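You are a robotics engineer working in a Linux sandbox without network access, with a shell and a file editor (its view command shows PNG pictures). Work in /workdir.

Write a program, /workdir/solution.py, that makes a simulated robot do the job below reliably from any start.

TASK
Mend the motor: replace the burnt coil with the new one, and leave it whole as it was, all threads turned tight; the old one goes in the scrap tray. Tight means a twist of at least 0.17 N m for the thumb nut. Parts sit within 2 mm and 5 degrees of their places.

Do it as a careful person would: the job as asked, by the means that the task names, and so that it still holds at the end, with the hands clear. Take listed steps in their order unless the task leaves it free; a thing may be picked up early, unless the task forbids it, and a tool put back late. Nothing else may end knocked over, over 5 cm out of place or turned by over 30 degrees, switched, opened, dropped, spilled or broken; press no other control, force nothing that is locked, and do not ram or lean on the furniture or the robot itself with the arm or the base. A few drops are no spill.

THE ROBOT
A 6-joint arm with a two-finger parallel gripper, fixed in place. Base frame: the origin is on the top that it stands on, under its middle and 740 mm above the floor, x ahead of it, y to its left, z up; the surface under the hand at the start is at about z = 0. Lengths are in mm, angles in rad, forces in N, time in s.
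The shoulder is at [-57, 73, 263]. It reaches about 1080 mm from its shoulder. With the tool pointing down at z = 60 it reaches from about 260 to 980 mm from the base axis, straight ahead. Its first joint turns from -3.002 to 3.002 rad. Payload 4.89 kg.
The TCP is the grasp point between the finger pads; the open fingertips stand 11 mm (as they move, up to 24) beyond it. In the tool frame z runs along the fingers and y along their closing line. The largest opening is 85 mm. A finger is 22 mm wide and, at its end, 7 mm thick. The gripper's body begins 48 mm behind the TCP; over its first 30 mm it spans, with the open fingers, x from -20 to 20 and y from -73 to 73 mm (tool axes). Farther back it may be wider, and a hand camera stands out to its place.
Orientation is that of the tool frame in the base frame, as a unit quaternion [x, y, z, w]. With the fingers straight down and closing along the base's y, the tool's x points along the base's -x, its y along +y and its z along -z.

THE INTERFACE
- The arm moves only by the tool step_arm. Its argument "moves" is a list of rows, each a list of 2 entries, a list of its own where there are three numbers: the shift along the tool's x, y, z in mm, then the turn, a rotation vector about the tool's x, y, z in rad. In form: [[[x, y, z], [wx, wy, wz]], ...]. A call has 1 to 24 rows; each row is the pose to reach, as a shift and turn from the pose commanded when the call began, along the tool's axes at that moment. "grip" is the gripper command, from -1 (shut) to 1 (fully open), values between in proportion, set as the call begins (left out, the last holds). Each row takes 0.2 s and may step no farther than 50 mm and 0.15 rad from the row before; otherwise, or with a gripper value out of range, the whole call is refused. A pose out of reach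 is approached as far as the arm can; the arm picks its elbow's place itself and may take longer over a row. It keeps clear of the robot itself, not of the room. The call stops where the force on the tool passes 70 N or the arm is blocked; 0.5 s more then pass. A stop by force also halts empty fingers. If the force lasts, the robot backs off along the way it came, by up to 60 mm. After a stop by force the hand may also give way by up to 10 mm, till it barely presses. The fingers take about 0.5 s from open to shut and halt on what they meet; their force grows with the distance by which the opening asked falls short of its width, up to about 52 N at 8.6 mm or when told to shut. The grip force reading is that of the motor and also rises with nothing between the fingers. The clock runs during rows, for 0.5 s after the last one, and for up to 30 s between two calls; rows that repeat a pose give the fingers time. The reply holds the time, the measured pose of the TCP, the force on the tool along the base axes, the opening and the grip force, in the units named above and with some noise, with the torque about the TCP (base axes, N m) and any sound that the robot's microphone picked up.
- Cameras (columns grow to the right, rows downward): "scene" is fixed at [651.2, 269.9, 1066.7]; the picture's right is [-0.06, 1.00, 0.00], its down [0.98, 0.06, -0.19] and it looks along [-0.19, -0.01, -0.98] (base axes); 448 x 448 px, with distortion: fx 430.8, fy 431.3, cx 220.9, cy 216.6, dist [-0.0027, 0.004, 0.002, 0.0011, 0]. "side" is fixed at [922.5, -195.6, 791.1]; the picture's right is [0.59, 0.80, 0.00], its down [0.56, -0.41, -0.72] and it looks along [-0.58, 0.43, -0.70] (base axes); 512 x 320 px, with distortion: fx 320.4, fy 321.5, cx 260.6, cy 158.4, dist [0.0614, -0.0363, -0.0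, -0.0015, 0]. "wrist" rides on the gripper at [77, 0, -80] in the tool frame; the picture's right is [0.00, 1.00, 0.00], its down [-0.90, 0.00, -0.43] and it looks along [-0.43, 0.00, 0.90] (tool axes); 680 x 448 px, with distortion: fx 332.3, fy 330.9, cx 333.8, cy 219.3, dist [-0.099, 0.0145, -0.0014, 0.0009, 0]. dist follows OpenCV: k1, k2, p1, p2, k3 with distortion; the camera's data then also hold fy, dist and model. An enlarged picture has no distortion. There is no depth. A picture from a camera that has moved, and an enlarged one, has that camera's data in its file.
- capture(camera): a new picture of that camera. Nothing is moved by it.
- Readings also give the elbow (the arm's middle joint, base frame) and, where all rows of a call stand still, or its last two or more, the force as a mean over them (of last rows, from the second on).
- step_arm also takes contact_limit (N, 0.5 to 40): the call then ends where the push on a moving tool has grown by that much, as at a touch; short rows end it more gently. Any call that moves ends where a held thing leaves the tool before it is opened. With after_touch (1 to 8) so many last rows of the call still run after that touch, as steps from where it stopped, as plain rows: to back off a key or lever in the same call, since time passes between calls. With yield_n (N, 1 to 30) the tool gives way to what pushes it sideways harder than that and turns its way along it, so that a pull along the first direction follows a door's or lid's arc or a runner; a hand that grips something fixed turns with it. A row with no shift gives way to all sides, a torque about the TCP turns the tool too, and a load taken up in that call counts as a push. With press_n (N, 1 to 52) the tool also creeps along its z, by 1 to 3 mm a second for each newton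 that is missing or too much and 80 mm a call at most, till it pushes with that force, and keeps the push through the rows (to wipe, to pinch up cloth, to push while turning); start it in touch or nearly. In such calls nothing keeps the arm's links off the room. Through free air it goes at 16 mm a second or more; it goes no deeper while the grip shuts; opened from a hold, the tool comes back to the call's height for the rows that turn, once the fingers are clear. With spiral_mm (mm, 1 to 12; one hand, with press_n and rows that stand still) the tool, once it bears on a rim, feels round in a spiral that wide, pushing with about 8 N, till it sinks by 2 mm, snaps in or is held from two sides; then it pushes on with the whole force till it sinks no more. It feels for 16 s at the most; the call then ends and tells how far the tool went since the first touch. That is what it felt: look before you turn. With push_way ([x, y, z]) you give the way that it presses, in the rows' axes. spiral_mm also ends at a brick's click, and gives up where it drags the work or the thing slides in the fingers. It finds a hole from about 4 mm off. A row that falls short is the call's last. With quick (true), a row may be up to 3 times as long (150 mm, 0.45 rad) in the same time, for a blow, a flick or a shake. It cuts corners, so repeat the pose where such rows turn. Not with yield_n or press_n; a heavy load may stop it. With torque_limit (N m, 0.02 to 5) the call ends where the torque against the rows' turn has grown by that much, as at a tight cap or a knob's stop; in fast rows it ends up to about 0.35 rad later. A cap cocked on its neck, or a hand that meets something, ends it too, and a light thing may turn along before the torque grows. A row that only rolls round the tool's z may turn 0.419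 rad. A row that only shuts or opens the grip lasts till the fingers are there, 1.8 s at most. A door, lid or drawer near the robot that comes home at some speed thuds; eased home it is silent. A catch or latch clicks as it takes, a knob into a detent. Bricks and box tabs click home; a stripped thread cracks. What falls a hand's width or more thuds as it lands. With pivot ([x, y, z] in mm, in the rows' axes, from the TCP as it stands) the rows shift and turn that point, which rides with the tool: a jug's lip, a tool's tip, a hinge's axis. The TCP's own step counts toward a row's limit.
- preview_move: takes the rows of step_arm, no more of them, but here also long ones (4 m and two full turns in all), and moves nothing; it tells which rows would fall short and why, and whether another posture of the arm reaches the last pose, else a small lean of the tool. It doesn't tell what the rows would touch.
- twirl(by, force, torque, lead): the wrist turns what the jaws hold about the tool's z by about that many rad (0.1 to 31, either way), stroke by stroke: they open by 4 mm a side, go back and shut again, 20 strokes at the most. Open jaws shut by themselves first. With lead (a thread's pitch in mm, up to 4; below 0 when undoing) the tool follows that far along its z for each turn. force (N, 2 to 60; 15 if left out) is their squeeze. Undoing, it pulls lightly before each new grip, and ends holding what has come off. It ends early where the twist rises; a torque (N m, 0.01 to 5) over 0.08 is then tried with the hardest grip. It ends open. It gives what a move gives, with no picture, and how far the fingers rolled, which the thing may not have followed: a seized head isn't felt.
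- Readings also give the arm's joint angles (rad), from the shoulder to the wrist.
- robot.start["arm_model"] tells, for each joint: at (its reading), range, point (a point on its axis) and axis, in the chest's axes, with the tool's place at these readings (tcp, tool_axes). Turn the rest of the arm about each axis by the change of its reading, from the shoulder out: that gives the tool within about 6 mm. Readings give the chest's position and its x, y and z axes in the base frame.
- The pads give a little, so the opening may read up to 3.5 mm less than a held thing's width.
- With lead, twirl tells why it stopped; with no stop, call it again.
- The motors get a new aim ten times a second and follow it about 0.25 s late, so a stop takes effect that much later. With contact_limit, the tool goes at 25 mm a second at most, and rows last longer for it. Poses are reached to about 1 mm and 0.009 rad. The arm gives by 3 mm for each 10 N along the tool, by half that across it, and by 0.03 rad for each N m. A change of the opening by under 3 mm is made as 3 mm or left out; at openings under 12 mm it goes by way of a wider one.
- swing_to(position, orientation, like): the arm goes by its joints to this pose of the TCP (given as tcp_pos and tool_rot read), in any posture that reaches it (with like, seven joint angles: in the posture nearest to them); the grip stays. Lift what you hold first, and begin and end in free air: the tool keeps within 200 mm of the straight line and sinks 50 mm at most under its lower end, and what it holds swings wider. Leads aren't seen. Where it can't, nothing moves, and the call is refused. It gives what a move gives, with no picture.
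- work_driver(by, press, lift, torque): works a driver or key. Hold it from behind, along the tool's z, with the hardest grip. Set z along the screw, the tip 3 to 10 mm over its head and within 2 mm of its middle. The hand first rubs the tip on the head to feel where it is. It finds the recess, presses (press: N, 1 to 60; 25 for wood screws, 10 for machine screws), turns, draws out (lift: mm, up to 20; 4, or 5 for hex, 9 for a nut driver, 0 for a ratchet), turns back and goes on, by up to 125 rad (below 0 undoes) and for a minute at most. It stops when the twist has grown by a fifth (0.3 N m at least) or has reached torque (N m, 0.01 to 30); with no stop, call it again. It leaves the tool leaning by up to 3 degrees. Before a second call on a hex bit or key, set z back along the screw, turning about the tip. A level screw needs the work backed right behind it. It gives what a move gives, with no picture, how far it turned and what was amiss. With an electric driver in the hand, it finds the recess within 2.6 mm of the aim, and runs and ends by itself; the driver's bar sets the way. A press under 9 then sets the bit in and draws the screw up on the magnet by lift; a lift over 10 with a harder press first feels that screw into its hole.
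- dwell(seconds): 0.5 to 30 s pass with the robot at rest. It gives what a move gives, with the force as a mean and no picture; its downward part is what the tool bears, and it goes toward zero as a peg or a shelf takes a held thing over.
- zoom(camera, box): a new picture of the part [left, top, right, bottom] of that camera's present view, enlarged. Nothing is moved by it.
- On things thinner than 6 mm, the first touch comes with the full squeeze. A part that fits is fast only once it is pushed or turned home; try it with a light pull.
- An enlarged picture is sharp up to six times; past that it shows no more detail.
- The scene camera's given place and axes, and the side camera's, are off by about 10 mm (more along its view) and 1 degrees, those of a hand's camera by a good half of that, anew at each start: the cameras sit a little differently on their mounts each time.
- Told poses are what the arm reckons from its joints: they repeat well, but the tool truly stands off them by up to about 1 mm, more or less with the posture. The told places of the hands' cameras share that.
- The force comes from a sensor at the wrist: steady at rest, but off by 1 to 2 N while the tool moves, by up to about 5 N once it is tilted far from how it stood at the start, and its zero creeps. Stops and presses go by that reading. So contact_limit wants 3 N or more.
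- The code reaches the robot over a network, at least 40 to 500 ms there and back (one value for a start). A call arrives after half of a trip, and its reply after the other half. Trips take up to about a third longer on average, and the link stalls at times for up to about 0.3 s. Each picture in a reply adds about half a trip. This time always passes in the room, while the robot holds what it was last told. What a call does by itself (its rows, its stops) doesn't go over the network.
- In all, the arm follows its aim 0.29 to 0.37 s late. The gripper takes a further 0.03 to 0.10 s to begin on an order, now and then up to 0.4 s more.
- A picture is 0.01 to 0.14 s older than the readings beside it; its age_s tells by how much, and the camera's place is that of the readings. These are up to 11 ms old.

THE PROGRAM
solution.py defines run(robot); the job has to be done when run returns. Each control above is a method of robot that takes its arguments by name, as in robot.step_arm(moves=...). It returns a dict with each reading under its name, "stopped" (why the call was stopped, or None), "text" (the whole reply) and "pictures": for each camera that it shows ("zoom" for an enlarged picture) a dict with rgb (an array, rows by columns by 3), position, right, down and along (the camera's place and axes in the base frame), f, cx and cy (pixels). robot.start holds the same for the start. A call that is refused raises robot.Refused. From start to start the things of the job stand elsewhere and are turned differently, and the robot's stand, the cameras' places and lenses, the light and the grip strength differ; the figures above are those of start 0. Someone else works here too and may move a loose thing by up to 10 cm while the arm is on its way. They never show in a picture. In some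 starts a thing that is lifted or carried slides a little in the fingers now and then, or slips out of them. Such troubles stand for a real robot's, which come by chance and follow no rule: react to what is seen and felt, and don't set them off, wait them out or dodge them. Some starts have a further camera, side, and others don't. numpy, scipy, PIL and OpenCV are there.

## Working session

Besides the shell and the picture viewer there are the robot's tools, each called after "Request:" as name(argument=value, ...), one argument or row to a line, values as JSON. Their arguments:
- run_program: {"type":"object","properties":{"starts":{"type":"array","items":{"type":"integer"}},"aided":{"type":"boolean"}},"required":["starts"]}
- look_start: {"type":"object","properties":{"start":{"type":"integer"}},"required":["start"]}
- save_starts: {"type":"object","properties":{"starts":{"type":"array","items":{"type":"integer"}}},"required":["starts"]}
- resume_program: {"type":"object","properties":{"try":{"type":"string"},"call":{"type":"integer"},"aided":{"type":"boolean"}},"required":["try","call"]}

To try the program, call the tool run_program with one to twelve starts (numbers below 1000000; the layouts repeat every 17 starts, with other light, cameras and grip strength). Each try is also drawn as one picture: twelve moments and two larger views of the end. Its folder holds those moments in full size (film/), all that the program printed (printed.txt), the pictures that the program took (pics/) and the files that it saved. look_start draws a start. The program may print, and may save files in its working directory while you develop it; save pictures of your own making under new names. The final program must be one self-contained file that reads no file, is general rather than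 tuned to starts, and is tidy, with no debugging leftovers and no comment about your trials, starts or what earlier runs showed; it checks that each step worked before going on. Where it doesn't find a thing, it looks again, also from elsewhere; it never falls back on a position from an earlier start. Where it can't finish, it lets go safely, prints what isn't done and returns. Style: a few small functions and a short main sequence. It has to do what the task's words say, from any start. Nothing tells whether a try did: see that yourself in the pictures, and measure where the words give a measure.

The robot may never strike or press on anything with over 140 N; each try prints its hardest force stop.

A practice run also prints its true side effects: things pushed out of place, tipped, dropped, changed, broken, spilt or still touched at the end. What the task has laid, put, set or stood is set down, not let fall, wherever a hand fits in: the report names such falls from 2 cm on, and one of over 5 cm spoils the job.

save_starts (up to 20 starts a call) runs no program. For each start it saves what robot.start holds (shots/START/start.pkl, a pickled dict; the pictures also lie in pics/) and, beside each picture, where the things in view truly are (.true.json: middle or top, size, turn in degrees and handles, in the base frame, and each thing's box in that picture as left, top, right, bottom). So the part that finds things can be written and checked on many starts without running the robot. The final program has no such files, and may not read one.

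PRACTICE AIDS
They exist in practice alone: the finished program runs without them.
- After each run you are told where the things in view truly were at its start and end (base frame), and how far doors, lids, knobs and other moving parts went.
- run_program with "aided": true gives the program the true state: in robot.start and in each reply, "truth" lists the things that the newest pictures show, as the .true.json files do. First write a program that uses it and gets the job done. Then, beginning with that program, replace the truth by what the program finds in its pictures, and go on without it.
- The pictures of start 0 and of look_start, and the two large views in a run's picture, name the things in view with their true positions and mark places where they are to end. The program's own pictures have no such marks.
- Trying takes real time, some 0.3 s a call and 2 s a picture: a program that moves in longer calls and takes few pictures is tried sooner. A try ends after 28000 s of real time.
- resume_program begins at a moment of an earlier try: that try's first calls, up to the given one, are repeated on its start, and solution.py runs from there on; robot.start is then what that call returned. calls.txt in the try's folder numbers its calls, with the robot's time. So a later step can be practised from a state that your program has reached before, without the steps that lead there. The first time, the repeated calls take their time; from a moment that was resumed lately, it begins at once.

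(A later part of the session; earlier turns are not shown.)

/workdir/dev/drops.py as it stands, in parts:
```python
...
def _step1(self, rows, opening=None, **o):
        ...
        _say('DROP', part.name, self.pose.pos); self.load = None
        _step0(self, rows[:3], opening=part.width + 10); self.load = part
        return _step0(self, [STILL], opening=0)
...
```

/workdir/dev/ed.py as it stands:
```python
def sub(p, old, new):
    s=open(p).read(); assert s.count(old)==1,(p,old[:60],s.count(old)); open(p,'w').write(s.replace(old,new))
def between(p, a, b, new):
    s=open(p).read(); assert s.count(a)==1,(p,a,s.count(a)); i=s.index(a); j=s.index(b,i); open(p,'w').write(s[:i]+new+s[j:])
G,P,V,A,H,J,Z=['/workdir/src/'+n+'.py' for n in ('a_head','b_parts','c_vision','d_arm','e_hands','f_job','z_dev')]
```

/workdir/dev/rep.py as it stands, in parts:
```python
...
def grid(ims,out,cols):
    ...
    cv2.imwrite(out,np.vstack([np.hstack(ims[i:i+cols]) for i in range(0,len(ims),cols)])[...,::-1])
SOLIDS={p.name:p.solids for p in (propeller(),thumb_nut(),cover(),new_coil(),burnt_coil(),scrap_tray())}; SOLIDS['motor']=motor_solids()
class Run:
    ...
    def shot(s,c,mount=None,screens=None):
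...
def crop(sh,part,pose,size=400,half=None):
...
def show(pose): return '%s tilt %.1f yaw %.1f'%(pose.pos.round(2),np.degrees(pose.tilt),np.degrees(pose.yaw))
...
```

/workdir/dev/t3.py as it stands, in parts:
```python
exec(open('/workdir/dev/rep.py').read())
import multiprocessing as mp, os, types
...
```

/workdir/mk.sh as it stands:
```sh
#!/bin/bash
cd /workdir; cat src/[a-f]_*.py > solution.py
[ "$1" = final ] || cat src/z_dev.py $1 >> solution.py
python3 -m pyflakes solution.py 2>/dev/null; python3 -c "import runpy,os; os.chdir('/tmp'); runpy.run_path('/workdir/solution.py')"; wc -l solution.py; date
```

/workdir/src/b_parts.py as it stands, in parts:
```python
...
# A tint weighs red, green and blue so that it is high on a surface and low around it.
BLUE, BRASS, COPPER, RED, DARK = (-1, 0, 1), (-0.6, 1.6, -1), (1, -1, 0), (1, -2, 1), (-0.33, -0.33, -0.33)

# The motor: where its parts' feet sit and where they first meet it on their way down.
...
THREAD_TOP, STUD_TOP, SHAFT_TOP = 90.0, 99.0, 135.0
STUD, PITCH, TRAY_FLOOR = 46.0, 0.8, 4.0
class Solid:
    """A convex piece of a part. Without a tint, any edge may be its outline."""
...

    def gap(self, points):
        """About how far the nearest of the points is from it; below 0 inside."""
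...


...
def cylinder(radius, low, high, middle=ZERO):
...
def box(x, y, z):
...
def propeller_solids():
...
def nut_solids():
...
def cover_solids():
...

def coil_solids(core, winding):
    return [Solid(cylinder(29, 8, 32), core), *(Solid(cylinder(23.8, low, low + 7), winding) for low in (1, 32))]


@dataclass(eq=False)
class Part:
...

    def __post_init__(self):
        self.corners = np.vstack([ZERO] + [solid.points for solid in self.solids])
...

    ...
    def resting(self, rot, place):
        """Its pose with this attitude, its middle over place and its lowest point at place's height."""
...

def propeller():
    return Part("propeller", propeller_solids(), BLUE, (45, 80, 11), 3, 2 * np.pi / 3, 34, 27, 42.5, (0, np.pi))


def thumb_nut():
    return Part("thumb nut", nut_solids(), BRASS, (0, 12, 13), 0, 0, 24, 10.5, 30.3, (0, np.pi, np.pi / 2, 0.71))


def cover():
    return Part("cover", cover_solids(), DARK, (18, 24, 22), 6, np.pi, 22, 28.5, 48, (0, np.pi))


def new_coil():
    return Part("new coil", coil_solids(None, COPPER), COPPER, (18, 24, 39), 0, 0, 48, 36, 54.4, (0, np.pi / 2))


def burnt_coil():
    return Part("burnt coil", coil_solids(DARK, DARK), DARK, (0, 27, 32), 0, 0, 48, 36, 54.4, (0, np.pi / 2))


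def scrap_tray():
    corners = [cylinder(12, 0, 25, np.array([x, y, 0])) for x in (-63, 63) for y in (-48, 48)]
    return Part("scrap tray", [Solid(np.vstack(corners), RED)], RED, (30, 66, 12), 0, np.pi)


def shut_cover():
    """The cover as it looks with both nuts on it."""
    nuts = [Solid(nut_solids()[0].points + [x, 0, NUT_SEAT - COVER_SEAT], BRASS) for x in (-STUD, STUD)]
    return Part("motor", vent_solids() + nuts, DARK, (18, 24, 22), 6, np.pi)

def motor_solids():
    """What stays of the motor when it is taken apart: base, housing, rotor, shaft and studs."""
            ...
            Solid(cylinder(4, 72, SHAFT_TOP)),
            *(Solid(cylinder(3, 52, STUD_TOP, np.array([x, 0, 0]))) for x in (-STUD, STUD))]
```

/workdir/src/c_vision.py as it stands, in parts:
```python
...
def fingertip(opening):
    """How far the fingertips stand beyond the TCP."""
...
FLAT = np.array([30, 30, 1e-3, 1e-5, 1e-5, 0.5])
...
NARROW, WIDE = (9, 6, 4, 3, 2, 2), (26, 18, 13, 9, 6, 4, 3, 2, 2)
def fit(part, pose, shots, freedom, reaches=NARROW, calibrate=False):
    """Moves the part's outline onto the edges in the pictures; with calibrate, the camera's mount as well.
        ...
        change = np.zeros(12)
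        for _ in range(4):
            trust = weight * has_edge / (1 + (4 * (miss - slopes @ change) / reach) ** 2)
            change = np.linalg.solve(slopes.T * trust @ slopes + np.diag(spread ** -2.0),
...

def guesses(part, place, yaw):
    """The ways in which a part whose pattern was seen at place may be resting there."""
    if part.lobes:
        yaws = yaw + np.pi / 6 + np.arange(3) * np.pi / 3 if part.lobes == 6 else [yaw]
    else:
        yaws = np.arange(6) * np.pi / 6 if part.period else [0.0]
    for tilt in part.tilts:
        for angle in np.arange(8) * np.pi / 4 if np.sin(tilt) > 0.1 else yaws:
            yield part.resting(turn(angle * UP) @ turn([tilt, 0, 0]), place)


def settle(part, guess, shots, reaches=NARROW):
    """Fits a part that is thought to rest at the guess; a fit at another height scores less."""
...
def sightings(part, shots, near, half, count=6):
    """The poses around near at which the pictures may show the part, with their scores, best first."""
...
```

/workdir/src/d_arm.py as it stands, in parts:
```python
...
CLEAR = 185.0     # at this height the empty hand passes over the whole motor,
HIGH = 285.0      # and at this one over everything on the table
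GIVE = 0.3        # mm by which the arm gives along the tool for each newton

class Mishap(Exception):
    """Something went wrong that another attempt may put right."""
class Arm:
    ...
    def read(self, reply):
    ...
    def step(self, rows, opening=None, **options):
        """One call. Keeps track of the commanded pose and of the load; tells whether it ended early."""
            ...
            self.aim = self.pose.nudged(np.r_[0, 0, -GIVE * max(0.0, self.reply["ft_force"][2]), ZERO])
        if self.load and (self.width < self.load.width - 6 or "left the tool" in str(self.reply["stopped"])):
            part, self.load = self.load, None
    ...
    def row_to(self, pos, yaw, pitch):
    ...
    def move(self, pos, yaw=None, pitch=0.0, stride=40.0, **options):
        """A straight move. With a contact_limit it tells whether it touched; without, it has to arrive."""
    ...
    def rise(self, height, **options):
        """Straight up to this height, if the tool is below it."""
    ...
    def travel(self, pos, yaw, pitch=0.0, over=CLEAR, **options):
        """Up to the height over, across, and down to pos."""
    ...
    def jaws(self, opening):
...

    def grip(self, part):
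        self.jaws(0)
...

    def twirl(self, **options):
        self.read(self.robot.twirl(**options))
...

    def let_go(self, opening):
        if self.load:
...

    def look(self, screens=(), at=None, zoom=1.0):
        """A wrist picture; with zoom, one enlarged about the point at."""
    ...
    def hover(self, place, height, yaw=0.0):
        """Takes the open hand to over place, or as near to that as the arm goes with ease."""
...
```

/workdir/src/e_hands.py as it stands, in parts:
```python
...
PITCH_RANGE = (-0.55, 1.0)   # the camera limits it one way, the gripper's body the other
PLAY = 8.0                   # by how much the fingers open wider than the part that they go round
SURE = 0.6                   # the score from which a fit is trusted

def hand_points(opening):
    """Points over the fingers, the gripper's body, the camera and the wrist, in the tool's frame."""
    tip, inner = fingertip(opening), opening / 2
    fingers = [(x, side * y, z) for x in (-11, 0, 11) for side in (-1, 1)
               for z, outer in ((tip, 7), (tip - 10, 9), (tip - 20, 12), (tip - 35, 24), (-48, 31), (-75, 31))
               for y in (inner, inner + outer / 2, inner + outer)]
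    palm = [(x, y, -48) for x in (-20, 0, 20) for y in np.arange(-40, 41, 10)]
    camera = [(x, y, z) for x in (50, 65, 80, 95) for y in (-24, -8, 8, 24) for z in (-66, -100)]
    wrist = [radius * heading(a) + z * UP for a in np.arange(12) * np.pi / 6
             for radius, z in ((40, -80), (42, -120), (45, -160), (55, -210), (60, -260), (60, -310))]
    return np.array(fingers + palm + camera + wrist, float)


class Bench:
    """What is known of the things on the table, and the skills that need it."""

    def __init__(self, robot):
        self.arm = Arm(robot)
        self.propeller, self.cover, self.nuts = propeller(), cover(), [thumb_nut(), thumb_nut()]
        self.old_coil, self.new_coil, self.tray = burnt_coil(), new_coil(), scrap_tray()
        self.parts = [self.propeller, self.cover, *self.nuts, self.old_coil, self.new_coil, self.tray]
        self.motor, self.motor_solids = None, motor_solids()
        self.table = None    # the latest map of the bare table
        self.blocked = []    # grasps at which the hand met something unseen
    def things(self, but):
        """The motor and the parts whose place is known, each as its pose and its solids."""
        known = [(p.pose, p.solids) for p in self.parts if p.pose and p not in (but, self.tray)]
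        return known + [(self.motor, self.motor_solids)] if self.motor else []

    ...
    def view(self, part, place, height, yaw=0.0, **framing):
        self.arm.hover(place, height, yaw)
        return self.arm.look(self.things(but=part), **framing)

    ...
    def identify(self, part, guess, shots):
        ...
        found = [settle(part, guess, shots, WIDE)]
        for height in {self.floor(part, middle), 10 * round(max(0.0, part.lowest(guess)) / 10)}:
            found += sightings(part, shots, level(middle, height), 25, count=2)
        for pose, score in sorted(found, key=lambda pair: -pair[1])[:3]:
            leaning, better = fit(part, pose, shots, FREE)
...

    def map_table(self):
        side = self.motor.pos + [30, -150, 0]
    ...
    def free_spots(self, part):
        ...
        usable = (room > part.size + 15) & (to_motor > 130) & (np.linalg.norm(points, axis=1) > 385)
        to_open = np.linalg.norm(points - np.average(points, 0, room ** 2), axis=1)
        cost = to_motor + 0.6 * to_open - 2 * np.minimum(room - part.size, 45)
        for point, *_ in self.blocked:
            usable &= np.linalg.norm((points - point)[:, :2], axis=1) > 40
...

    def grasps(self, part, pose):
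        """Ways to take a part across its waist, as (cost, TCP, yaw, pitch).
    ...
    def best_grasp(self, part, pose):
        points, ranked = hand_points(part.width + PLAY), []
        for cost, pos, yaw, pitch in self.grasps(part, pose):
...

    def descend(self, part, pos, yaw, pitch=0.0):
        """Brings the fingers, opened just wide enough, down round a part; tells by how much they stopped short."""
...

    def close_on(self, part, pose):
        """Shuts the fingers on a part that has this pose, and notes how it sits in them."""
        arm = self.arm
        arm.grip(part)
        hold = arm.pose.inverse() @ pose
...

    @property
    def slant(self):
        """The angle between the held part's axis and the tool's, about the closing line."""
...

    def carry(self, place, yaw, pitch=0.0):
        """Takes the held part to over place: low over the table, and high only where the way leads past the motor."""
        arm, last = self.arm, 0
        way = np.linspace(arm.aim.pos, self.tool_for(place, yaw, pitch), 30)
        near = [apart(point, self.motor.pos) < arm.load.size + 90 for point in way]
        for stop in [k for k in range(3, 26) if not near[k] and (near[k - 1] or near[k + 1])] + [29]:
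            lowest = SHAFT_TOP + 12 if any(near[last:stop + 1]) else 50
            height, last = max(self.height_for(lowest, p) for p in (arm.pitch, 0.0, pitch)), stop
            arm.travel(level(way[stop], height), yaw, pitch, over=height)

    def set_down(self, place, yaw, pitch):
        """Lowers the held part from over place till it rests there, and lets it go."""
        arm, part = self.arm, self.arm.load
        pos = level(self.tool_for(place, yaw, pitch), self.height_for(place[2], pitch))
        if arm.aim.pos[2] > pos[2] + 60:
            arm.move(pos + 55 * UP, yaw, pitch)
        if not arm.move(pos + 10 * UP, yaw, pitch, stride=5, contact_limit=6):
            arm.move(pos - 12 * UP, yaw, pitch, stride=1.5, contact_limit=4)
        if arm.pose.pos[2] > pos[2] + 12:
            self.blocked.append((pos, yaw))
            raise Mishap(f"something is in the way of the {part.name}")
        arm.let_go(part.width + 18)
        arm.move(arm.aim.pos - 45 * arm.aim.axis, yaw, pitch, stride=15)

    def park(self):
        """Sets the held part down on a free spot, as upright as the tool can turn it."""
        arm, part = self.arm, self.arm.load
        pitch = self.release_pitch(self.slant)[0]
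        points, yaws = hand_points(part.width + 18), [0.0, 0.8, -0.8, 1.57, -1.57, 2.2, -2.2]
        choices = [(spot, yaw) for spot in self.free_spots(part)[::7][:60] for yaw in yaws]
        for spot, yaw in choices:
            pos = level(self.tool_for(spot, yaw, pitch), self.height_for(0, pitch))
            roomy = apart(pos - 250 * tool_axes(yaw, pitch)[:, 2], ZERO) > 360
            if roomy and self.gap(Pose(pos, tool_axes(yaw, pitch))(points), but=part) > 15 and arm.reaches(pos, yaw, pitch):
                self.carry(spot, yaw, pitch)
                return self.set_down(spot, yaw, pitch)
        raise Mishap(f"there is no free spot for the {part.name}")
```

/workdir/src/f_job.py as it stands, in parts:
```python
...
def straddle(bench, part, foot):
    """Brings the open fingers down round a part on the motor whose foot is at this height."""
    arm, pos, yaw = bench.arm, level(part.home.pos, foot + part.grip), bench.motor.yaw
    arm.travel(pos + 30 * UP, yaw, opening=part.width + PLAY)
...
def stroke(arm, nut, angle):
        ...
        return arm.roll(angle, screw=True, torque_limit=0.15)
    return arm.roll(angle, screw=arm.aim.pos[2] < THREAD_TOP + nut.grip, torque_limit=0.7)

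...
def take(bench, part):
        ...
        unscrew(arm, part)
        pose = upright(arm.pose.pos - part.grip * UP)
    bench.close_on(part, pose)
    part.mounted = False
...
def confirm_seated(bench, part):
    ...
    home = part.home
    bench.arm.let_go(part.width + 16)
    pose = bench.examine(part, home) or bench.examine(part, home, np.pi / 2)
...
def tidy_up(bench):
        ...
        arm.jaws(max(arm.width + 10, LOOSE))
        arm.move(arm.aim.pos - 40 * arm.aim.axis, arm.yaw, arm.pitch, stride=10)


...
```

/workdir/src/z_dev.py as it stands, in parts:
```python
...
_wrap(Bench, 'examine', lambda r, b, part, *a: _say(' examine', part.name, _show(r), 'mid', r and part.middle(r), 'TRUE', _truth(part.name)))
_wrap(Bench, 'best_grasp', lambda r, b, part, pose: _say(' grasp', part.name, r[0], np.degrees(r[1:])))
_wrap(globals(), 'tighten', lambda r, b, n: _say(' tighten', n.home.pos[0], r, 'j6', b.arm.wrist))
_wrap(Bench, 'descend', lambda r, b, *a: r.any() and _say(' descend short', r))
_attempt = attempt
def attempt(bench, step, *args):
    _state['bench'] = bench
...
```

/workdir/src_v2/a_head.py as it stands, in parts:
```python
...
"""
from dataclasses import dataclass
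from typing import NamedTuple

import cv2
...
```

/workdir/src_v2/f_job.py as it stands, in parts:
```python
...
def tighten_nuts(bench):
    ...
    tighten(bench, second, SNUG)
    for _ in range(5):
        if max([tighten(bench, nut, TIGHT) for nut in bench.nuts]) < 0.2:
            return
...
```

```bash
cd /workdir && python3 - <<'EOF'
exec(open('/workdir/dev/ed.py').read())
sub(P,'''BLUE, BRASS, COPPER, RED, DARK = (-1, 0, 1), (-0.6, 1.6, -1), (1, -1, 0), (1, -2, 1), (-0.33, -0.33, -0.33)
''','''BLUE, BRASS, COPPER, RED = (-1, 0, 1), (-0.6, 1.6, -1), (1, -1, 0), (1, -2, 1)
LIGHT, DARK = (0, 0.3, 0.7), (-0.33, -0.33, -0.33)
''')
between(P,'@dataclass(eq=False)','    def __post_init__','''class Grip(NamedTuple):
    width: float   # the part's diameter where the fingers take it,
    waist: float   # the height of that place over its foot,
    depth: float   # and how far behind it the TCP stays

    @property
    def height(self):
        return self.waist + self.depth


@dataclass(eq=False)
class Part:
    name: str
    solids: list
    tint: tuple               # it is sought by this tint,
    band: tuple               # between these two radii at this height,
    lobes: int = 0            # all the way round or in so many lobes
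    period: float = 0.0       # the turn after which it looks the same; 0 for a round part
    tilts: tuple = (0.0,)     # the tilts at which it rests on a level top
    grip: Grip = None         # how it is taken from above
    belly: Grip = None        # and how when it has fallen over
    home: Pose = None         # its pose in the motor
    pose: Pose = None         # where it was last known to be
    mounted: bool = False

''')
between(P,'def propeller():','def scrap_tray','''def propeller():
    return Part("propeller", propeller_solids(), BLUE, (45, 80, 11), lobes=3, period=2 * np.pi / 3,
                tilts=(0, np.pi), grip=Grip(34, 27, 15.5), belly=Grip(34, 1, 20))


def thumb_nut():
    return Part("thumb nut", nut_solids(), BRASS, (0, 12, 13), tilts=(0, np.pi, np.pi / 2, 0.71),
                grip=Grip(24, 10.5, 19.8), belly=Grip(24, 10.5, 19.8))


def cover():
    return Part("cover", cover_solids(), LIGHT, (0, 32, 25), period=np.pi, tilts=(0, np.pi, np.pi / 2),
                grip=Grip(22, 28.5, 19.5), belly=Grip(66, 7, 10))


def coil(name, core, winding, band):
    solids = [Solid(cylinder(29, 8, 32), core), *(Solid(cylinder(23.8, z, z + 7), winding) for z in (1, 32))]
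    return Part(name, solids, winding, band, tilts=(0, np.pi / 2), grip=Grip(48, 36, 18.4), belly=Grip(58, 20, 10))


def new_coil():
    return coil("new coil", None, COPPER, (18, 24, 39))


def burnt_coil():
    return coil("burnt coil", DARK, DARK, (0, 27, 32))


''')
between(P,'def coil_solids','class Grip','')
sub(P,"RED, (30, 66, 12), 0, np.pi)","RED, (30, 66, 12), period=np.pi)")
sub(P,"DARK, (18, 24, 22), 6, np.pi)","LIGHT, (0, 32, 25))")
sub(P,'''for x in (-STUD, STUD))]

''','''for x in (-STUD, STUD))]


def backdrop_solids():
    """The room behind the motor that the leaflet and the wall take up."""
    return [Solid(np.vstack([box((-900, 900), (250, 900), (-9, 0)), box((-900, 900), (340, 900), (300, 900))]))]

''')
between(V,'def guesses(','def settle','''def guesses(part, place, yaw):
    """The ways in which a part whose pattern was seen at place may be resting there."""
    yaws = [yaw] if part.lobes or not part.period else np.arange(9) * np.pi / 9
    for tilt in part.tilts:
        for angle in np.arange(8) * np.pi / 4 if np.sin(tilt) > 0.1 else yaws:
            yield part.resting(turn(angle * UP) @ turn([tilt, 0, 0]), place)


''')

sub(A,"self.width < self.load.width - 6","self.width < self.load.grip.width - 6")
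between(A,'    def grip(self, part):','    def twirl','''    def shut(self, part, grip=None):
        self.jaws(0)
        if abs(self.width - (grip or part.grip).width) > 4:
            raise Mishap(f"the fingers missed the {part.name}")

''')
between(A,'    def let_go(','    def look(','''    def let_go(self):
        if self.load:
            self.load.pose, self.load = self.pose @ self.hold, None
        self.jaws(self.width + 18)

    def reaches(self, pos, yaw, pitch):
        """Whether the tool can come down to this pose along its axis, and go straight up from it."""
        back = pos - APPROACH * tool_axes(yaw, pitch)[:, 2]
        rows = [self.row_to(level(back, CLEAR), (self.yaw + yaw) / 2, 0.0)]
        rows += [self.row_to(point, yaw, pitch) for point in (level(back, CLEAR), back, pos, level(pos, CLEAR))]
        return "fall short" not in self.robot.preview_move(moves=np.array(rows).tolist())["text"]

''')
sub(A,"GIVE = 0.3 ","APPROACH = 45.0   # the last stretch to a part, along the tool\nGIVE = 0.3 ")

between(H,'def hand_points','class Bench','''def hand_points(opening):
    """Points over the fingers, the gripper's body and the camera, in the tool's frame."""
    tip, inner = fingertip(opening), opening / 2
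    fingers = [(x, side * y, z) for x in (-11, 0, 11) for side in (-1, 1)
               for z, outer in ((tip, 7), (tip - 10, 9), (tip - 20, 12), (tip - 35, 24), (-48, 31), (-75, 31))
               for y in (inner, inner + outer / 2, inner + outer)]
    palm = [(x, y, -48) for x in (-20, 0, 20) for y in np.arange(-40, 41, 10)]
    camera = [(x, y, z) for x in (50, 65, 80, 95) for y in (-24, -8, 8, 24) for z in (-66, -100)]
    body = [radius * heading(a) + z * UP for a in np.arange(12) * np.pi / 6
            for radius, z in ((40, -80), (42, -120), (45, -160))]
    return np.array(fingers + palm + camera + body, float)


def wrist_points(tool):
    """The middles of the wrist's joints, each of which takes up some 65 mm all round."""
    last = tool(-242 * UP)
    across = heading(bearing(last) - np.arcsin(94 / max(apart(last, ZERO), 94)) + np.pi / 2)
    link = np.cross(across, tool.axis)
    middle = last + 100 * link / np.linalg.norm(link)
    return np.array([last, middle, middle - 127 * across])


''')
sub(H,"self.motor, self.motor_solids = None, motor_solids()","self.motor, self.fixtures = None, motor_solids() + backdrop_solids()")
sub(H,"[(self.motor, self.motor_solids)]","[(self.motor, self.fixtures)]")
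sub(H,'''        self.arm.hover(place, height, yaw)
        return''','''        back = self.motor.pos[1] + 170 if self.motor else 300
        self.arm.hover((place[0], min(place[1], back)), height, yaw)
        return''')
sub(H,'''        for height in {self.floor(part, middle), 10 * round(max(0.0, part.lowest(guess)) / 10)}:
            found += sightings(part, shots, level(middle, height), 25, count=2)
''','''        if found[0][1] < 0.85:
            for height in {self.floor(part, middle), 10 * round(max(0.0, part.lowest(guess)) / 10)}:
                found += sightings(part, shots, level(middle, height), 25, count=2)
''')
between(H,'    def gap(self','    def map_table','''    def clearance(self, tool, opening, but):
        """How near hand and wrist come to the table, the motor or a part other than but; fingertips may go low."""
        hand, joints = tool(hand_points(opening)), wrist_points(tool)
        gaps = [hand[hand_points(opening)[:, 2] < -20, 2].min(), joints[:, 2].min() - 100]
        for pose, solids in self.things(but):
            gaps += [min(solid.gap(pose.inverse()(hand)), solid.gap(pose.inverse()(joints)) - 65) for solid in solids]
        return min(gaps)

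''')
sub(H,'''        to_open = np.linalg.norm(points - np.average(points, 0, room ** 2), axis=1)
        cost = to_motor + 0.6 * to_open - 2 * np.minimum(room - part.size, 45)
''','''        cost = to_motor + 3 * np.maximum(points[:, 1] - self.motor.pos[1], 0) - 2 * np.minimum(room - part.size, 45)
''')
between(H,'    def grasps(','    def descend','''    def grasps(self, part, pose, grip):
        """Ways to take a part across its waist, as (cost, TCP, yaw, pitch).
        One that lies askew is taken so that pitching the tool will bring it as near to standing as can be."""
        if np.sin(pose.tilt) > 0.1:
            yaws = bearing(pose.axis) + np.pi * np.arange(-1, 2)
        elif part is self.cover:
            yaws = wrap(pose.yaw, np.pi) + np.pi * np.arange(-1, 2)
        else:
            yaws = np.arange(-9, 10) * np.pi / 12
        for yaw in (y for y in yaws if abs(y) < 2.4):
            lean = np.arctan2(pose.axis @ heading(yaw), pose.axis[2])
            for pitch in [np.clip(lean, *PITCH_RANGE), *np.linspace(*PITCH_RANGE, 12)]:
                slant = wrap(lean - pitch)
                left = abs(slant + np.clip(-slant, *PITCH_RANGE))
                pos = pose(grip.waist * UP) - grip.depth * tool_axes(yaw, pitch)[:, 2]
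                tips = pos[2] - fingertip(grip.width) * np.cos(pitch) - 11 * abs(np.sin(pitch))
                if left <= max(0.0, pose.tilt - 0.5):
                    cost = 40 * (abs(slant) > 0.03) + 20 * abs(pitch) + 100 * left + 2 * abs(yaw)
                    yield cost, pos + max(0.0, part.lowest(pose) + 1.5 - tips) * UP, yaw, pitch

    def best_grasp(self, part, pose, grip):
        ranked = []
        for cost, pos, yaw, pitch in self.grasps(part, pose, grip):
            tool = Pose(pos, tool_axes(yaw, pitch))
            hand = (pose.inverse() @ tool)(hand_points(grip.width + PLAY))
            gap = self.clearance(tool, grip.width + PLAY, but=part)
            cost += 8 * max(0.0, 8 - gap) + 200 * (gap < -1) + 0.3 * max(0.0, tool(-242 * UP)[1] - self.motor.pos[1])
            cost += sum(100 * (apart(pos, p) < 20 and abs(wrap(yaw - y, np.pi)) < 0.5) for p, y in self.blocked)
            if gap > -8 and min(solid.gap(hand) for solid in part.solids) > 0:
                ranked.append((cost, pos, yaw, pitch))
        for _, pos, yaw, pitch in sorted(ranked, key=lambda grasp: grasp[0])[:60]:
            if self.arm.reaches(pos, yaw, pitch):
                return pos, yaw, pitch
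        raise Mishap(f"the {part.name} is out of reach")

''')
between(H,'    def close_on(','    @property\n    def slant','''    def close_on(self, part, pose, grip):
        """Shuts the fingers on a part that has this pose, and notes how it sits once they have squared it up."""
        arm = self.arm
        arm.shut(part, grip)
        seen = arm.pose.inverse() @ pose
        rot = turn(np.cross(seen.axis, seen.axis * [1, 0, 1])) @ seen.rot
        arm.load, arm.hold = part, Pose(seen(grip.waist * UP) * [1, 0, 1] - grip.waist * rot[:, 2], rot)

    def pick_up(self, part, pose):
        """Takes a loose part that has this pose and lifts it a little."""
        arm, grip = self.arm, part.grip if pose.tilt < 0.8 else part.belly
        pos, yaw, pitch = self.best_grasp(part, pose, grip)
        arm.travel(pos - APPROACH * tool_axes(yaw, pitch)[:, 2], yaw, pitch, opening=grip.width + PLAY)
        seen, score = fit(part, pose, [arm.look(self.things(but=part))], FLAT, WIDE[2:])
        shift = seen(grip.waist * UP) - pose(grip.waist * UP)
        if score < SURE - 0.15 or np.linalg.norm(shift) > 5:
            raise Mishap(f"the {part.name} is not where it was")
        short = self.descend(part, pos + shift, yaw, pitch)
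        self.close_on(part, seen.nudged(np.r_[short[2] * UP, ZERO]), grip)
        arm.rise(pos[2] + 12, stride=5)

''')
s=open(H).read(); s=s[:s.index('    def carry(')]+'''    def carry(self, place, yaw, pitch=0.0):
        """Takes the held part to over place: low over the table, and high only where the way leads past the motor."""
        arm, last = self.arm, 0
        way = np.linspace(arm.aim.pos, self.tool_for(place, yaw, pitch), 30)
        near = [apart(point, self.motor.pos) < arm.load.size + 90 for point in way]
        pitches = np.linspace(min(arm.pitch, pitch, 0.0), max(arm.pitch, pitch, 0.0), 7)
        for stop in [k for k in range(3, 26) if not near[k] and (near[k - 1] or near[k + 1])] + [29]:
            lowest = SHAFT_TOP + 12 if any(near[last:stop + 1]) else 50
            height, last = max(self.height_for(lowest, p) for p in pitches), stop
            if abs(arm.pitch) > 0.1:
                arm.travel(level(arm.aim.pos, height), arm.yaw, over=height)
            arm.travel(level(way[stop], height), yaw, over=height)
        arm.travel(arm.aim.pos, yaw, pitch, over=0)

    def set_down(self, place, yaw, pitch):
        """Lowers the held part from over place till it rests there, and draws the open fingers back.
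        A part that still leans sinks onto its foot as they go."""
        arm, part = self.arm, self.arm.load
        pos = level(self.tool_for(place, yaw, pitch), self.height_for(place[2], pitch))
        if arm.aim.pos[2] > pos[2] + 60:
            arm.move(pos + 55 * UP, yaw, pitch)
        if not arm.move(pos + 10 * UP, yaw, pitch, stride=5, contact_limit=6):
            arm.move(pos - 12 * UP, yaw, pitch, stride=1.5, contact_limit=4)
        if arm.pose.pos[2] > pos[2] + 12:
            self.blocked.append((pos, yaw))
            raise Mishap(f"something is in the way of the {part.name}")
        arm.let_go()
        arm.move(arm.aim.pos - self.retreat(part, pitch) * arm.aim.axis, yaw, pitch, stride=10)

    @staticmethod
    def retreat(part, pitch):
        return APPROACH + (1.3 * part.size if pitch > 0.5 else 0.0)

    def release_pitch(self):
        """The pitch that stands the held part up, or comes nearest to that with the hand still clear of the table."""
        body = hand_points(min(85, self.arm.width + 18))
        body = body[body[:, 2] < -20]
        for pitch in np.linspace(np.clip(-self.slant, PITCH_RANGE[0], 1.45), 0.0, 30):
            if Pose(self.height_for(0, pitch) * UP, tool_axes(0, pitch))(body)[:, 2].min() > 10:
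                return pitch
        return 0.0

    def park(self):
        """Sets the held part down on a free spot, as upright as the tool can turn it."""
        arm, part, pitch = self.arm, self.arm.load, self.release_pitch()
        for spot, yaw in product(self.free_spots(part)[::7][:80], (0.0, -0.8, 0.8, -1.57, 1.57)):
            tool = Pose(level(self.tool_for(spot, yaw, pitch), self.height_for(0, pitch)), tool_axes(yaw, pitch))
            ends = (tool, tool @ upright(-self.retreat(part, pitch) * UP))
            if all(self.clearance(end, arm.width + 18, but=part) > 9 for end in ends) and arm.reaches(tool.pos, yaw, pitch):
                self.carry(spot, yaw, pitch)
                return self.set_down(spot, yaw, pitch)
        raise Mishap(f"there is no free spot for the {part.name}")


'''; open(H,'w').write(s)
sub(G,"from dataclasses import dataclass\n","from dataclasses import dataclass\nfrom itertools import product\n")
s=open(J).read()
s=s.replace("foot + part.grip)","foot + part.grip.height)").replace("part.width + PLAY","part.grip.width + PLAY").replace("arm.grip(","arm.shut(")
s=s.replace("nut.grip ","nut.grip.height ").replace("nut.grip,","nut.grip.height,").replace("part.grip * UP","part.grip.height * UP")
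s=s.replace("let_go(part.width + 16)","let_go()").replace("bench.close_on(part, pose)","bench.close_on(part, pose, part.grip)")
s=s.replace('''    for _ in range(4):
        take(bench, part)''','''    for _ in range(5):
        take(bench, part)''')
open(J,'w').write(s)
sub(J,'''        arm.move(arm.aim.pos - 40 * arm.aim.axis, arm.yaw, arm.pitch, stride=10)
''','''        arm.step([(-back * UP, ZERO) for back in (10, 20, 30, 40, 40)])
        arm.move(level(arm.aim.pos, max(arm.aim.pos[2], CLEAR)), arm.yaw, stride=20)
''')
sub(Z,"lambda r, b, part, pose: _say(' grasp'","lambda r, b, part, pose, grip: _say(' grasp'")
sub(Z,"_attempt = attempt\n","_wrap(Bench, 'set_down', lambda r, b, place, yaw, pitch: _say(' set', place, np.degrees([yaw, pitch])))\n_attempt = attempt\n")
sub('/workdir/dev/drops.py',"opening=part.width + 10","opening=self.width + 10")
sub('/workdir/dev/rep.py',"SOLIDS['motor']=motor_solids()","SOLIDS['motor']=motor_solids()+backdrop_solids()")
EOF
grep -n '\.width\|\.grip\b' src/[d-f]_*.py | grep -v 'grip\.\|arm.width\|self.width' ; ./mk.sh
cat > dev/t2.py <<'EOF'
exec(open('/workdir/dev/rep.py').read())
R=Run('028_start7/'); part=cover(); ims=[]
for c in sorted(R.meta):
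    m=R.meta[c]; T=[t for t in m['truth'] if t['name']=='motor cover']
    if c>209 and m['at'] is None and c<300:
        s=R.shot(c); t0=time.time(); f=sightings(part,[s],level(Pose(*m['tool']).pos),330)
        print(c,T and T[0]['centre'],'; '.join('%s %.2f'%(show(p),sc) for p,sc in f[:2]),'%.1fs'%(time.time()-t0))
for c in (349,351,387,389):
    s=R.shot(c); f=sightings(part,[s],level(R.meta[c]['at']),25,count=1); print(show(f[0][0]),f[0][1]); ims.append(crop(s,part,f[0][0],340))
grid(ims,'/workdir/v/a.png',4)
EOF
python3 dev/t2.py
```

```text
src/e_hands.py:207:        arm, grip = self.arm, part.grip if pose.tilt < 0.8 else part.belly
src/f_job.py:89:    bench.close_on(part, pose, part.grip)
1262 solution.py
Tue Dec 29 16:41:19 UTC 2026
214 [] [632.81 -35.98  34.97] tilt 180.0 yaw 21.9 0.74; [578.18 292.29  33.3 ] tilt 90.0 yaw -133.4 0.48 5.3s
220 [] [632.26 -36.39  35.27] tilt 180.0 yaw 21.8 0.65; [562.03 320.71  34.43] tilt 180.0 yaw 15.2 0.42 5.3s
222 [] [631.6  -36.48  36.29] tilt 180.0 yaw 21.8 0.92; [557.53 319.9   35.09] tilt 180.0 yaw 19.1 0.48 5.2s
225 [] [630.36 -33.56  34.77] tilt 180.0 yaw 27.3 0.61; [ 502.12 -100.07   34.79] tilt 180.0 yaw -0.6 0.40 5.3s
228 [] [633.82 -40.09  34.48] tilt 180.0 yaw 25.7 0.48; [568.66 303.33  34.95] tilt 180.0 yaw -3.6 0.42 5.2s
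230 [] [632.08 -36.12  34.19] tilt 180.0 yaw 21.9 0.71; [547.6  -42.57  34.69] tilt 180.0 yaw 95.1 0.41 5.2s
232 [] [632.29 -35.75  35.77] tilt 180.0 yaw 21.9 0.85; [619.63 301.15  33.11] tilt 90.0 yaw 87.0 0.44 5.2s
234 [] [631.01 -36.23  34.26] tilt 180.0 yaw 23.4 0.57; [441.21 305.82  32.91] tilt 90.0 yaw 178.1 0.47 5.1s
236 [] [633.14 -37.76  33.88] tilt 180.0 yaw 21.9 0.55; [541.01 -24.3   33.1 ] tilt 90.0 yaw 56.2 0.43 5.2s
239 [] [548.45 297.39  32.64] tilt 90.0 yaw 172.3 0.52; [446.34 303.49  32.89] tilt 90.0 yaw 175.6 0.51 5.2s
247 [] [632.89 -36.12  34.93] tilt 180.0 yaw 22.0 0.72; [622.32 309.59  35.02] tilt 180.0 yaw 68.4 0.43 5.1s
253 [] [630.25 -34.08  33.42] tilt 180.0 yaw 26.1 0.64; [553.83 -33.49  34.48] tilt 180.0 yaw 73.3 0.38 5.1s
255 [] [631.72 -36.33  35.94] tilt 180.0 yaw 21.8 0.93; [568.37 300.67  33.13] tilt 90.0 yaw -134.5 0.45 5.2s
258 [] [632.89 -37.62  34.04] tilt 180.0 yaw 21.9 0.67; [ 502.34 -100.     35.02] tilt 180.0 yaw -0.5 0.40 5.1s
261 [] [636.32 -38.24  34.77] tilt 180.0 yaw 25.4 0.46; [575.02 309.25  32.25] tilt 90.0 yaw -62.1 0.42 5.2s
263 [] [632.1  -36.2   34.22] tilt 180.0 yaw 21.9 0.71; [546.47 -43.31  34.87] tilt 180.0 yaw 20.7 0.40 5.2s
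265 [] [632.28 -35.81  35.69] tilt 180.0 yaw 21.9 0.84; [622.52 292.81  32.92] tilt 90.0 yaw 177.8 0.38 5.3s
267 [] [631.43 -33.49  34.08] tilt 180.0 yaw 27.3 0.67; [482.39 -87.53  32.71] tilt 90.0 yaw 43.1 0.48 5.1s
269 [] [632.94 -37.71  33.97] tilt 180.0 yaw 21.8 0.58; [541.41 -24.22  32.97] tilt 90.0 yaw 56.7 0.42 5.1s
272 [] [547.77 297.45  32.59] tilt 90.0 yaw 172.8 0.51; [343.5  333.3   35.31] tilt 180.0 yaw -3.2 0.50 5.2s
280 [] [633.01 -35.78  34.9 ] tilt 180.0 yaw 21.8 0.70; [566.5  302.45   0.58] tilt 0.0 yaw -2.1 0.42 5.1s
286 [] [632.35 -36.38  35.2 ] tilt 180.0 yaw 21.8 0.64; [561.5  320.82  34.83] tilt 180.0 yaw 15.1 0.40 5.0s
288 [] [526.21 316.29  33.4 ] tilt 90.0 yaw 93.5 0.48; [635.89 295.33  32.92] tilt 90.0 yaw -135.9 0.46 5.0s
291 [] [632.73 -37.57  34.03] tilt 180.0 yaw 21.9 0.66; [502.09 -99.88  34.86] tilt 180.0 yaw -0.4 0.46 5.0s
294 [] [627.25 -41.7   33.  ] tilt 90.0 yaw 129.0 0.48; [626.34 317.68  35.36] tilt 180.0 yaw 18.8 0.44 4.9s
296 [] [632.05 -36.41  34.21] tilt 180.0 yaw 21.8 0.71; [546.19 -43.11  34.64] tilt 180.0 yaw 96.7 0.40 5.0s
298 [] [632.13 -35.98  35.67] tilt 180.0 yaw 21.8 0.84; [621.99 292.61  33.2 ] tilt 90.0 yaw 177.6 0.35 5.3s
[639.22 -30.31  31.56] tilt 180.0 yaw 23.9 0.589765713467193
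[637.21 -29.3   35.54] tilt 180.0 yaw 23.8 0.8041237113402062
[608.92 -40.21  32.76] tilt 180.0 yaw 21.3 0.6959477711571229
[522.55 -42.    32.36] tilt 90.0 yaw 98.2 0.28421052631578947
```

View /workdir/v/a.png

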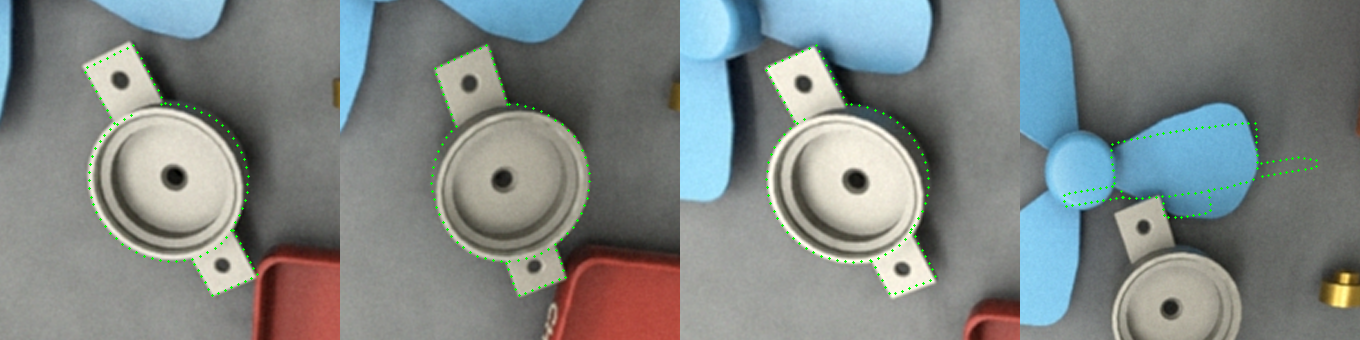

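```bash
cd /workdir && wc -l src/*.py && cat mk.sh && cat src/a_head.py src/b_parts.py
```

```text
   89 src/a_head.py
  161 src/b_parts.py
  222 src/c_vision.py
  128 src/d_arm.py
  287 src/e_hands.py
  298 src/f_job.py
   77 src/z_dev.py
 1262 total
#!/bin/bash
cd /workdir; cat src/[a-f]_*.py > solution.py
[ "$1" = final ] || cat src/z_dev.py $1 >> solution.py
python3 -m pyflakes solution.py 2>/dev/null; python3 -c "import runpy,os; os.chdir('/tmp'); runpy.run_path('/workdir/solution.py')"; wc -l solution.py; date
"""Mend the fan motor: swap the burnt coil for the new one and put everything back.

Lengths are in mm, angles in rad, forces in N. A part's own frame has its origin
at the middle of its foot, with z up along its axis.
"""
from dataclasses import dataclass
from itertools import product
from typing import NamedTuple

import cv2
import numpy as np
from scipy.ndimage import map_coordinates, maximum_filter
from scipy.signal import fftconvolve
from scipy.spatial import ConvexHull
from scipy.spatial.transform import Rotation

# ---------------------------------------------------------------- geometry

UP = np.array([0.0, 0.0, 1.0])
ZERO = np.zeros(3)


def turn(vector):
    return Rotation.from_rotvec(vector).as_matrix()


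def rotvec(matrix):
    return Rotation.from_matrix(matrix).as_rotvec()


def wrap(angle, period=2 * np.pi):
    return (angle + period / 2) % period - period / 2


def heading(angle):
    return np.array([np.cos(angle), np.sin(angle), 0.0])


def bearing(vector):
    return np.arctan2(vector[1], vector[0])


def level(point, height=0.0):
    return np.array([point[0], point[1], height], float)


def apart(one, other):
    """Distance between two points, as seen from above."""
    return np.hypot(one[0] - other[0], one[1] - other[1])


def tool_axes(yaw, pitch=0.0):
    """The tool pointing down, turned about the vertical, then pitched about its closing line."""
    return turn(yaw * UP) @ np.diag([-1.0, 1.0, -1.0]) @ turn([0, pitch, 0])


class Pose(NamedTuple):
    pos: np.ndarray
    rot: np.ndarray

    def __call__(self, points):
        return self.pos + np.asarray(points, float) @ self.rot.T

    def __matmul__(self, other):
        return Pose(self(other.pos), self.rot @ other.rot)

    def inverse(self):
        return Pose(-self.pos @ self.rot, self.rot.T)

    def nudged(self, change):
        return Pose(self.pos + change[:3], turn(change[3:]) @ self.rot)

    @property
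    def axis(self):
        return self.rot[:, 2]

    @property
    def tilt(self):
        return np.arccos(np.clip(self.rot[2, 2], -1, 1))

    @property
    def yaw(self):
        return bearing(self.rot[:, 0])


def upright(pos, yaw=0.0):
    return Pose(np.array(pos, float), turn(yaw * UP))


# ---------------------------------------------------------------- the parts

# A tint weighs red, green and blue so that it is high on a surface and low around it.
BLUE, BRASS, COPPER, RED = (-1, 0, 1), (-0.6, 1.6, -1), (1, -1, 0), (1, -2, 1)
LIGHT, DARK = (0, 0.3, 0.7), (-0.33, -0.33, -0.33)

# The motor: where its parts' feet sit and where they first meet it on their way down.
BASE_TOP, COIL_SEAT, COVER_SEAT, NUT_SEAT, PROPELLER_SEAT = 25.0, 38.0, 63.0, 85.0, 116.0
THREAD_TOP, STUD_TOP, SHAFT_TOP = 90.0, 99.0, 135.0
STUD, PITCH, TRAY_FLOOR = 46.0, 0.8, 4.0


class Solid:
    """A convex piece of a part. Without a tint, any edge may be its outline."""

    def __init__(self, points, tint=None):
        self.points, self.tint = np.asarray(points, float), tint
        self.planes = np.unique(ConvexHull(self.points).equations.round(3), axis=0)

    def entry(self, eye, points):
        """How far along the way from the eye to each point its ray enters; inf where it misses."""
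        rate = (points - eye) @ self.planes[:, :3].T + 1e-9
        reach = -(self.planes[:, :3] @ eye + self.planes[:, 3] + 0.3) / rate
        near = np.where(rate < 0, reach, 0).max(-1)
        return np.where(near < np.where(rate > 0, reach, np.inf).min(-1), near, np.inf)

    def gap(self, points):
        """About how far the nearest of the points is from it; below 0 inside."""
        return (points @ self.planes[:, :3].T + self.planes[:, 3]).max(1).min()


def prism(outline, low, high):
    return np.array([(x, y, z) for x, y in outline for z in (low, high)], float)


def cylinder(radius, low, high, middle=ZERO):
    return prism([radius * heading(a)[:2] for a in np.arange(32) * np.pi / 16], low, high) + middle


def box(x, y, z):
    return prism([(a, b) for a in x for b in y], *z)


def propeller_solids():
    outline = [(16, -8.5), (50, -25.5), (70, -28.3), (77, -26.3), (82, -22), (88, -3), (88, 2),
               (80, 20), (76, 25), (71, 28), (65, 28.8), (41, 22), (16, 8.5)]
    blade = prism(outline, -0.7, 0.7) @ turn([0.28, 0, 0]).T + 11.3 * UP
    hub = np.vstack([cylinder(17, 0, 32), cylinder(14, 0, 36)])
    return [Solid(hub, BLUE)] + [Solid(blade @ turn(k * 2 * np.pi / 3 * UP).T, BLUE) for k in range(3)]


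def nut_solids():
    holes = [Solid(cylinder(2.7, z, z + 0.1), DARK) for z in (-0.1, 16)]
    rims = [Solid(cylinder(radius, z, z + 0.1)) for radius, z in ((6.5, 0), (12.3, 5), (12.3, 15.9))]
    return [Solid(cylinder(12.3, 5, 16), BRASS), Solid(cylinder(6.5, 0, 5), BRASS), *holes, *rims]


def vent_solids():
    return [Solid(cylinder(2.6, 22, 22.1, 21 * heading((2 * k + 1) * np.pi / 6)), DARK) for k in range(6)]


def cover_solids():
    return vent_solids() + [Solid(cylinder(33, 0, 22)), Solid(cylinder(11, 22, 35)),
                            Solid(cylinder(4.2, 35, 35.1), DARK),
                            Solid(box((31, 57.5), (-12, 12), (19, 22))), Solid(box((-57.5, -31), (-12, 12), (19, 22)))]


class Grip(NamedTuple):
    width: float   # the part's diameter where the fingers take it,
    waist: float   # the height of that place over its foot,
    depth: float   # and how far behind it the TCP stays

    @property
    def height(self):
        return self.waist + self.depth


@dataclass(eq=False)
class Part:
    name: str
    solids: list
    tint: tuple               # it is sought by this tint,
    band: tuple               # between these two radii at this height,
    lobes: int = 0            # all the way round or in so many lobes
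    period: float = 0.0       # the turn after which it looks the same; 0 for a round part
    tilts: tuple = (0.0,)     # the tilts at which it rests on a level top
    grip: Grip = None         # how it is taken from above
    belly: Grip = None        # and how when it has fallen over
    home: Pose = None         # its pose in the motor
    pose: Pose = None         # where it was last known to be
    mounted: bool = False

    def __post_init__(self):
        self.corners = np.vstack([ZERO] + [solid.points for solid in self.solids])
        self.size = np.linalg.norm(self.corners[:, :2], axis=1).max()
        self.height = self.corners[:, 2].max()

    def middle(self, pose):
        return pose(self.height / 2 * UP)

    def lowest(self, pose):
        return pose(self.corners)[:, 2].min()

    def resting(self, rot, place):
        """Its pose with this attitude, its middle over place and its lowest point at place's height."""
        turned = self.corners @ rot.T
        return Pose(place - level(rot[:, 2] * self.height / 2, turned[:, 2].min()), rot)


def propeller():
    return Part("propeller", propeller_solids(), BLUE, (45, 80, 11), lobes=3, period=2 * np.pi / 3,
                tilts=(0, np.pi), grip=Grip(34, 27, 15.5), belly=Grip(34, 1, 20))


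def thumb_nut():
    return Part("thumb nut", nut_solids(), BRASS, (0, 12, 13), tilts=(0, np.pi, np.pi / 2, 0.71),
                grip=Grip(24, 10.5, 19.8), belly=Grip(24, 10.5, 19.8))


def cover():
    return Part("cover", cover_solids(), LIGHT, (0, 32, 25), period=np.pi, tilts=(0, np.pi, np.pi / 2),
                grip=Grip(22, 28.5, 19.5), belly=Grip(66, 7, 10))


def coil(name, core, winding, band):
    solids = [Solid(cylinder(29, 8, 32), core), *(Solid(cylinder(23.8, z, z + 7), winding) for z in (1, 32))]
    return Part(name, solids, winding, band, tilts=(0, np.pi / 2), grip=Grip(48, 36, 18.4), belly=Grip(58, 20, 10))


def new_coil():
    return coil("new coil", None, COPPER, (18, 24, 39))


def burnt_coil():
    return coil("burnt coil", DARK, DARK, (0, 27, 32))


def scrap_tray():
    corners = [cylinder(12, 0, 25, np.array([x, y, 0])) for x in (-63, 63) for y in (-48, 48)]
    return Part("scrap tray", [Solid(np.vstack(corners), RED)], RED, (30, 66, 12), period=np.pi)


def shut_cover():
    """The cover as it looks with both nuts on it."""
    nuts = [Solid(nut_solids()[0].points + [x, 0, NUT_SEAT - COVER_SEAT], BRASS) for x in (-STUD, STUD)]
    return Part("motor", vent_solids() + nuts, LIGHT, (0, 32, 25))


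def motor_solids():
    """What stays of the motor when it is taken apart: base, housing, rotor, shaft and studs."""
    return [Solid(box((-75, 75), (-50, 50), (0, BASE_TOP))), Solid(cylinder(33, BASE_TOP, 52)),
            Solid(box((-58, 58), (-12, 12), (BASE_TOP, 52))), Solid(cylinder(16, 52, 72)),
            Solid(cylinder(4, 72, SHAFT_TOP)),
            *(Solid(cylinder(3, 52, STUD_TOP, np.array([x, 0, 0]))) for x in (-STUD, STUD))]


def backdrop_solids():
    """The room behind the motor that the leaflet and the wall take up."""
    return [Solid(np.vstack([box((-900, 900), (250, 900), (-9, 0)), box((-900, 900), (340, 900), (300, 900))]))]
```

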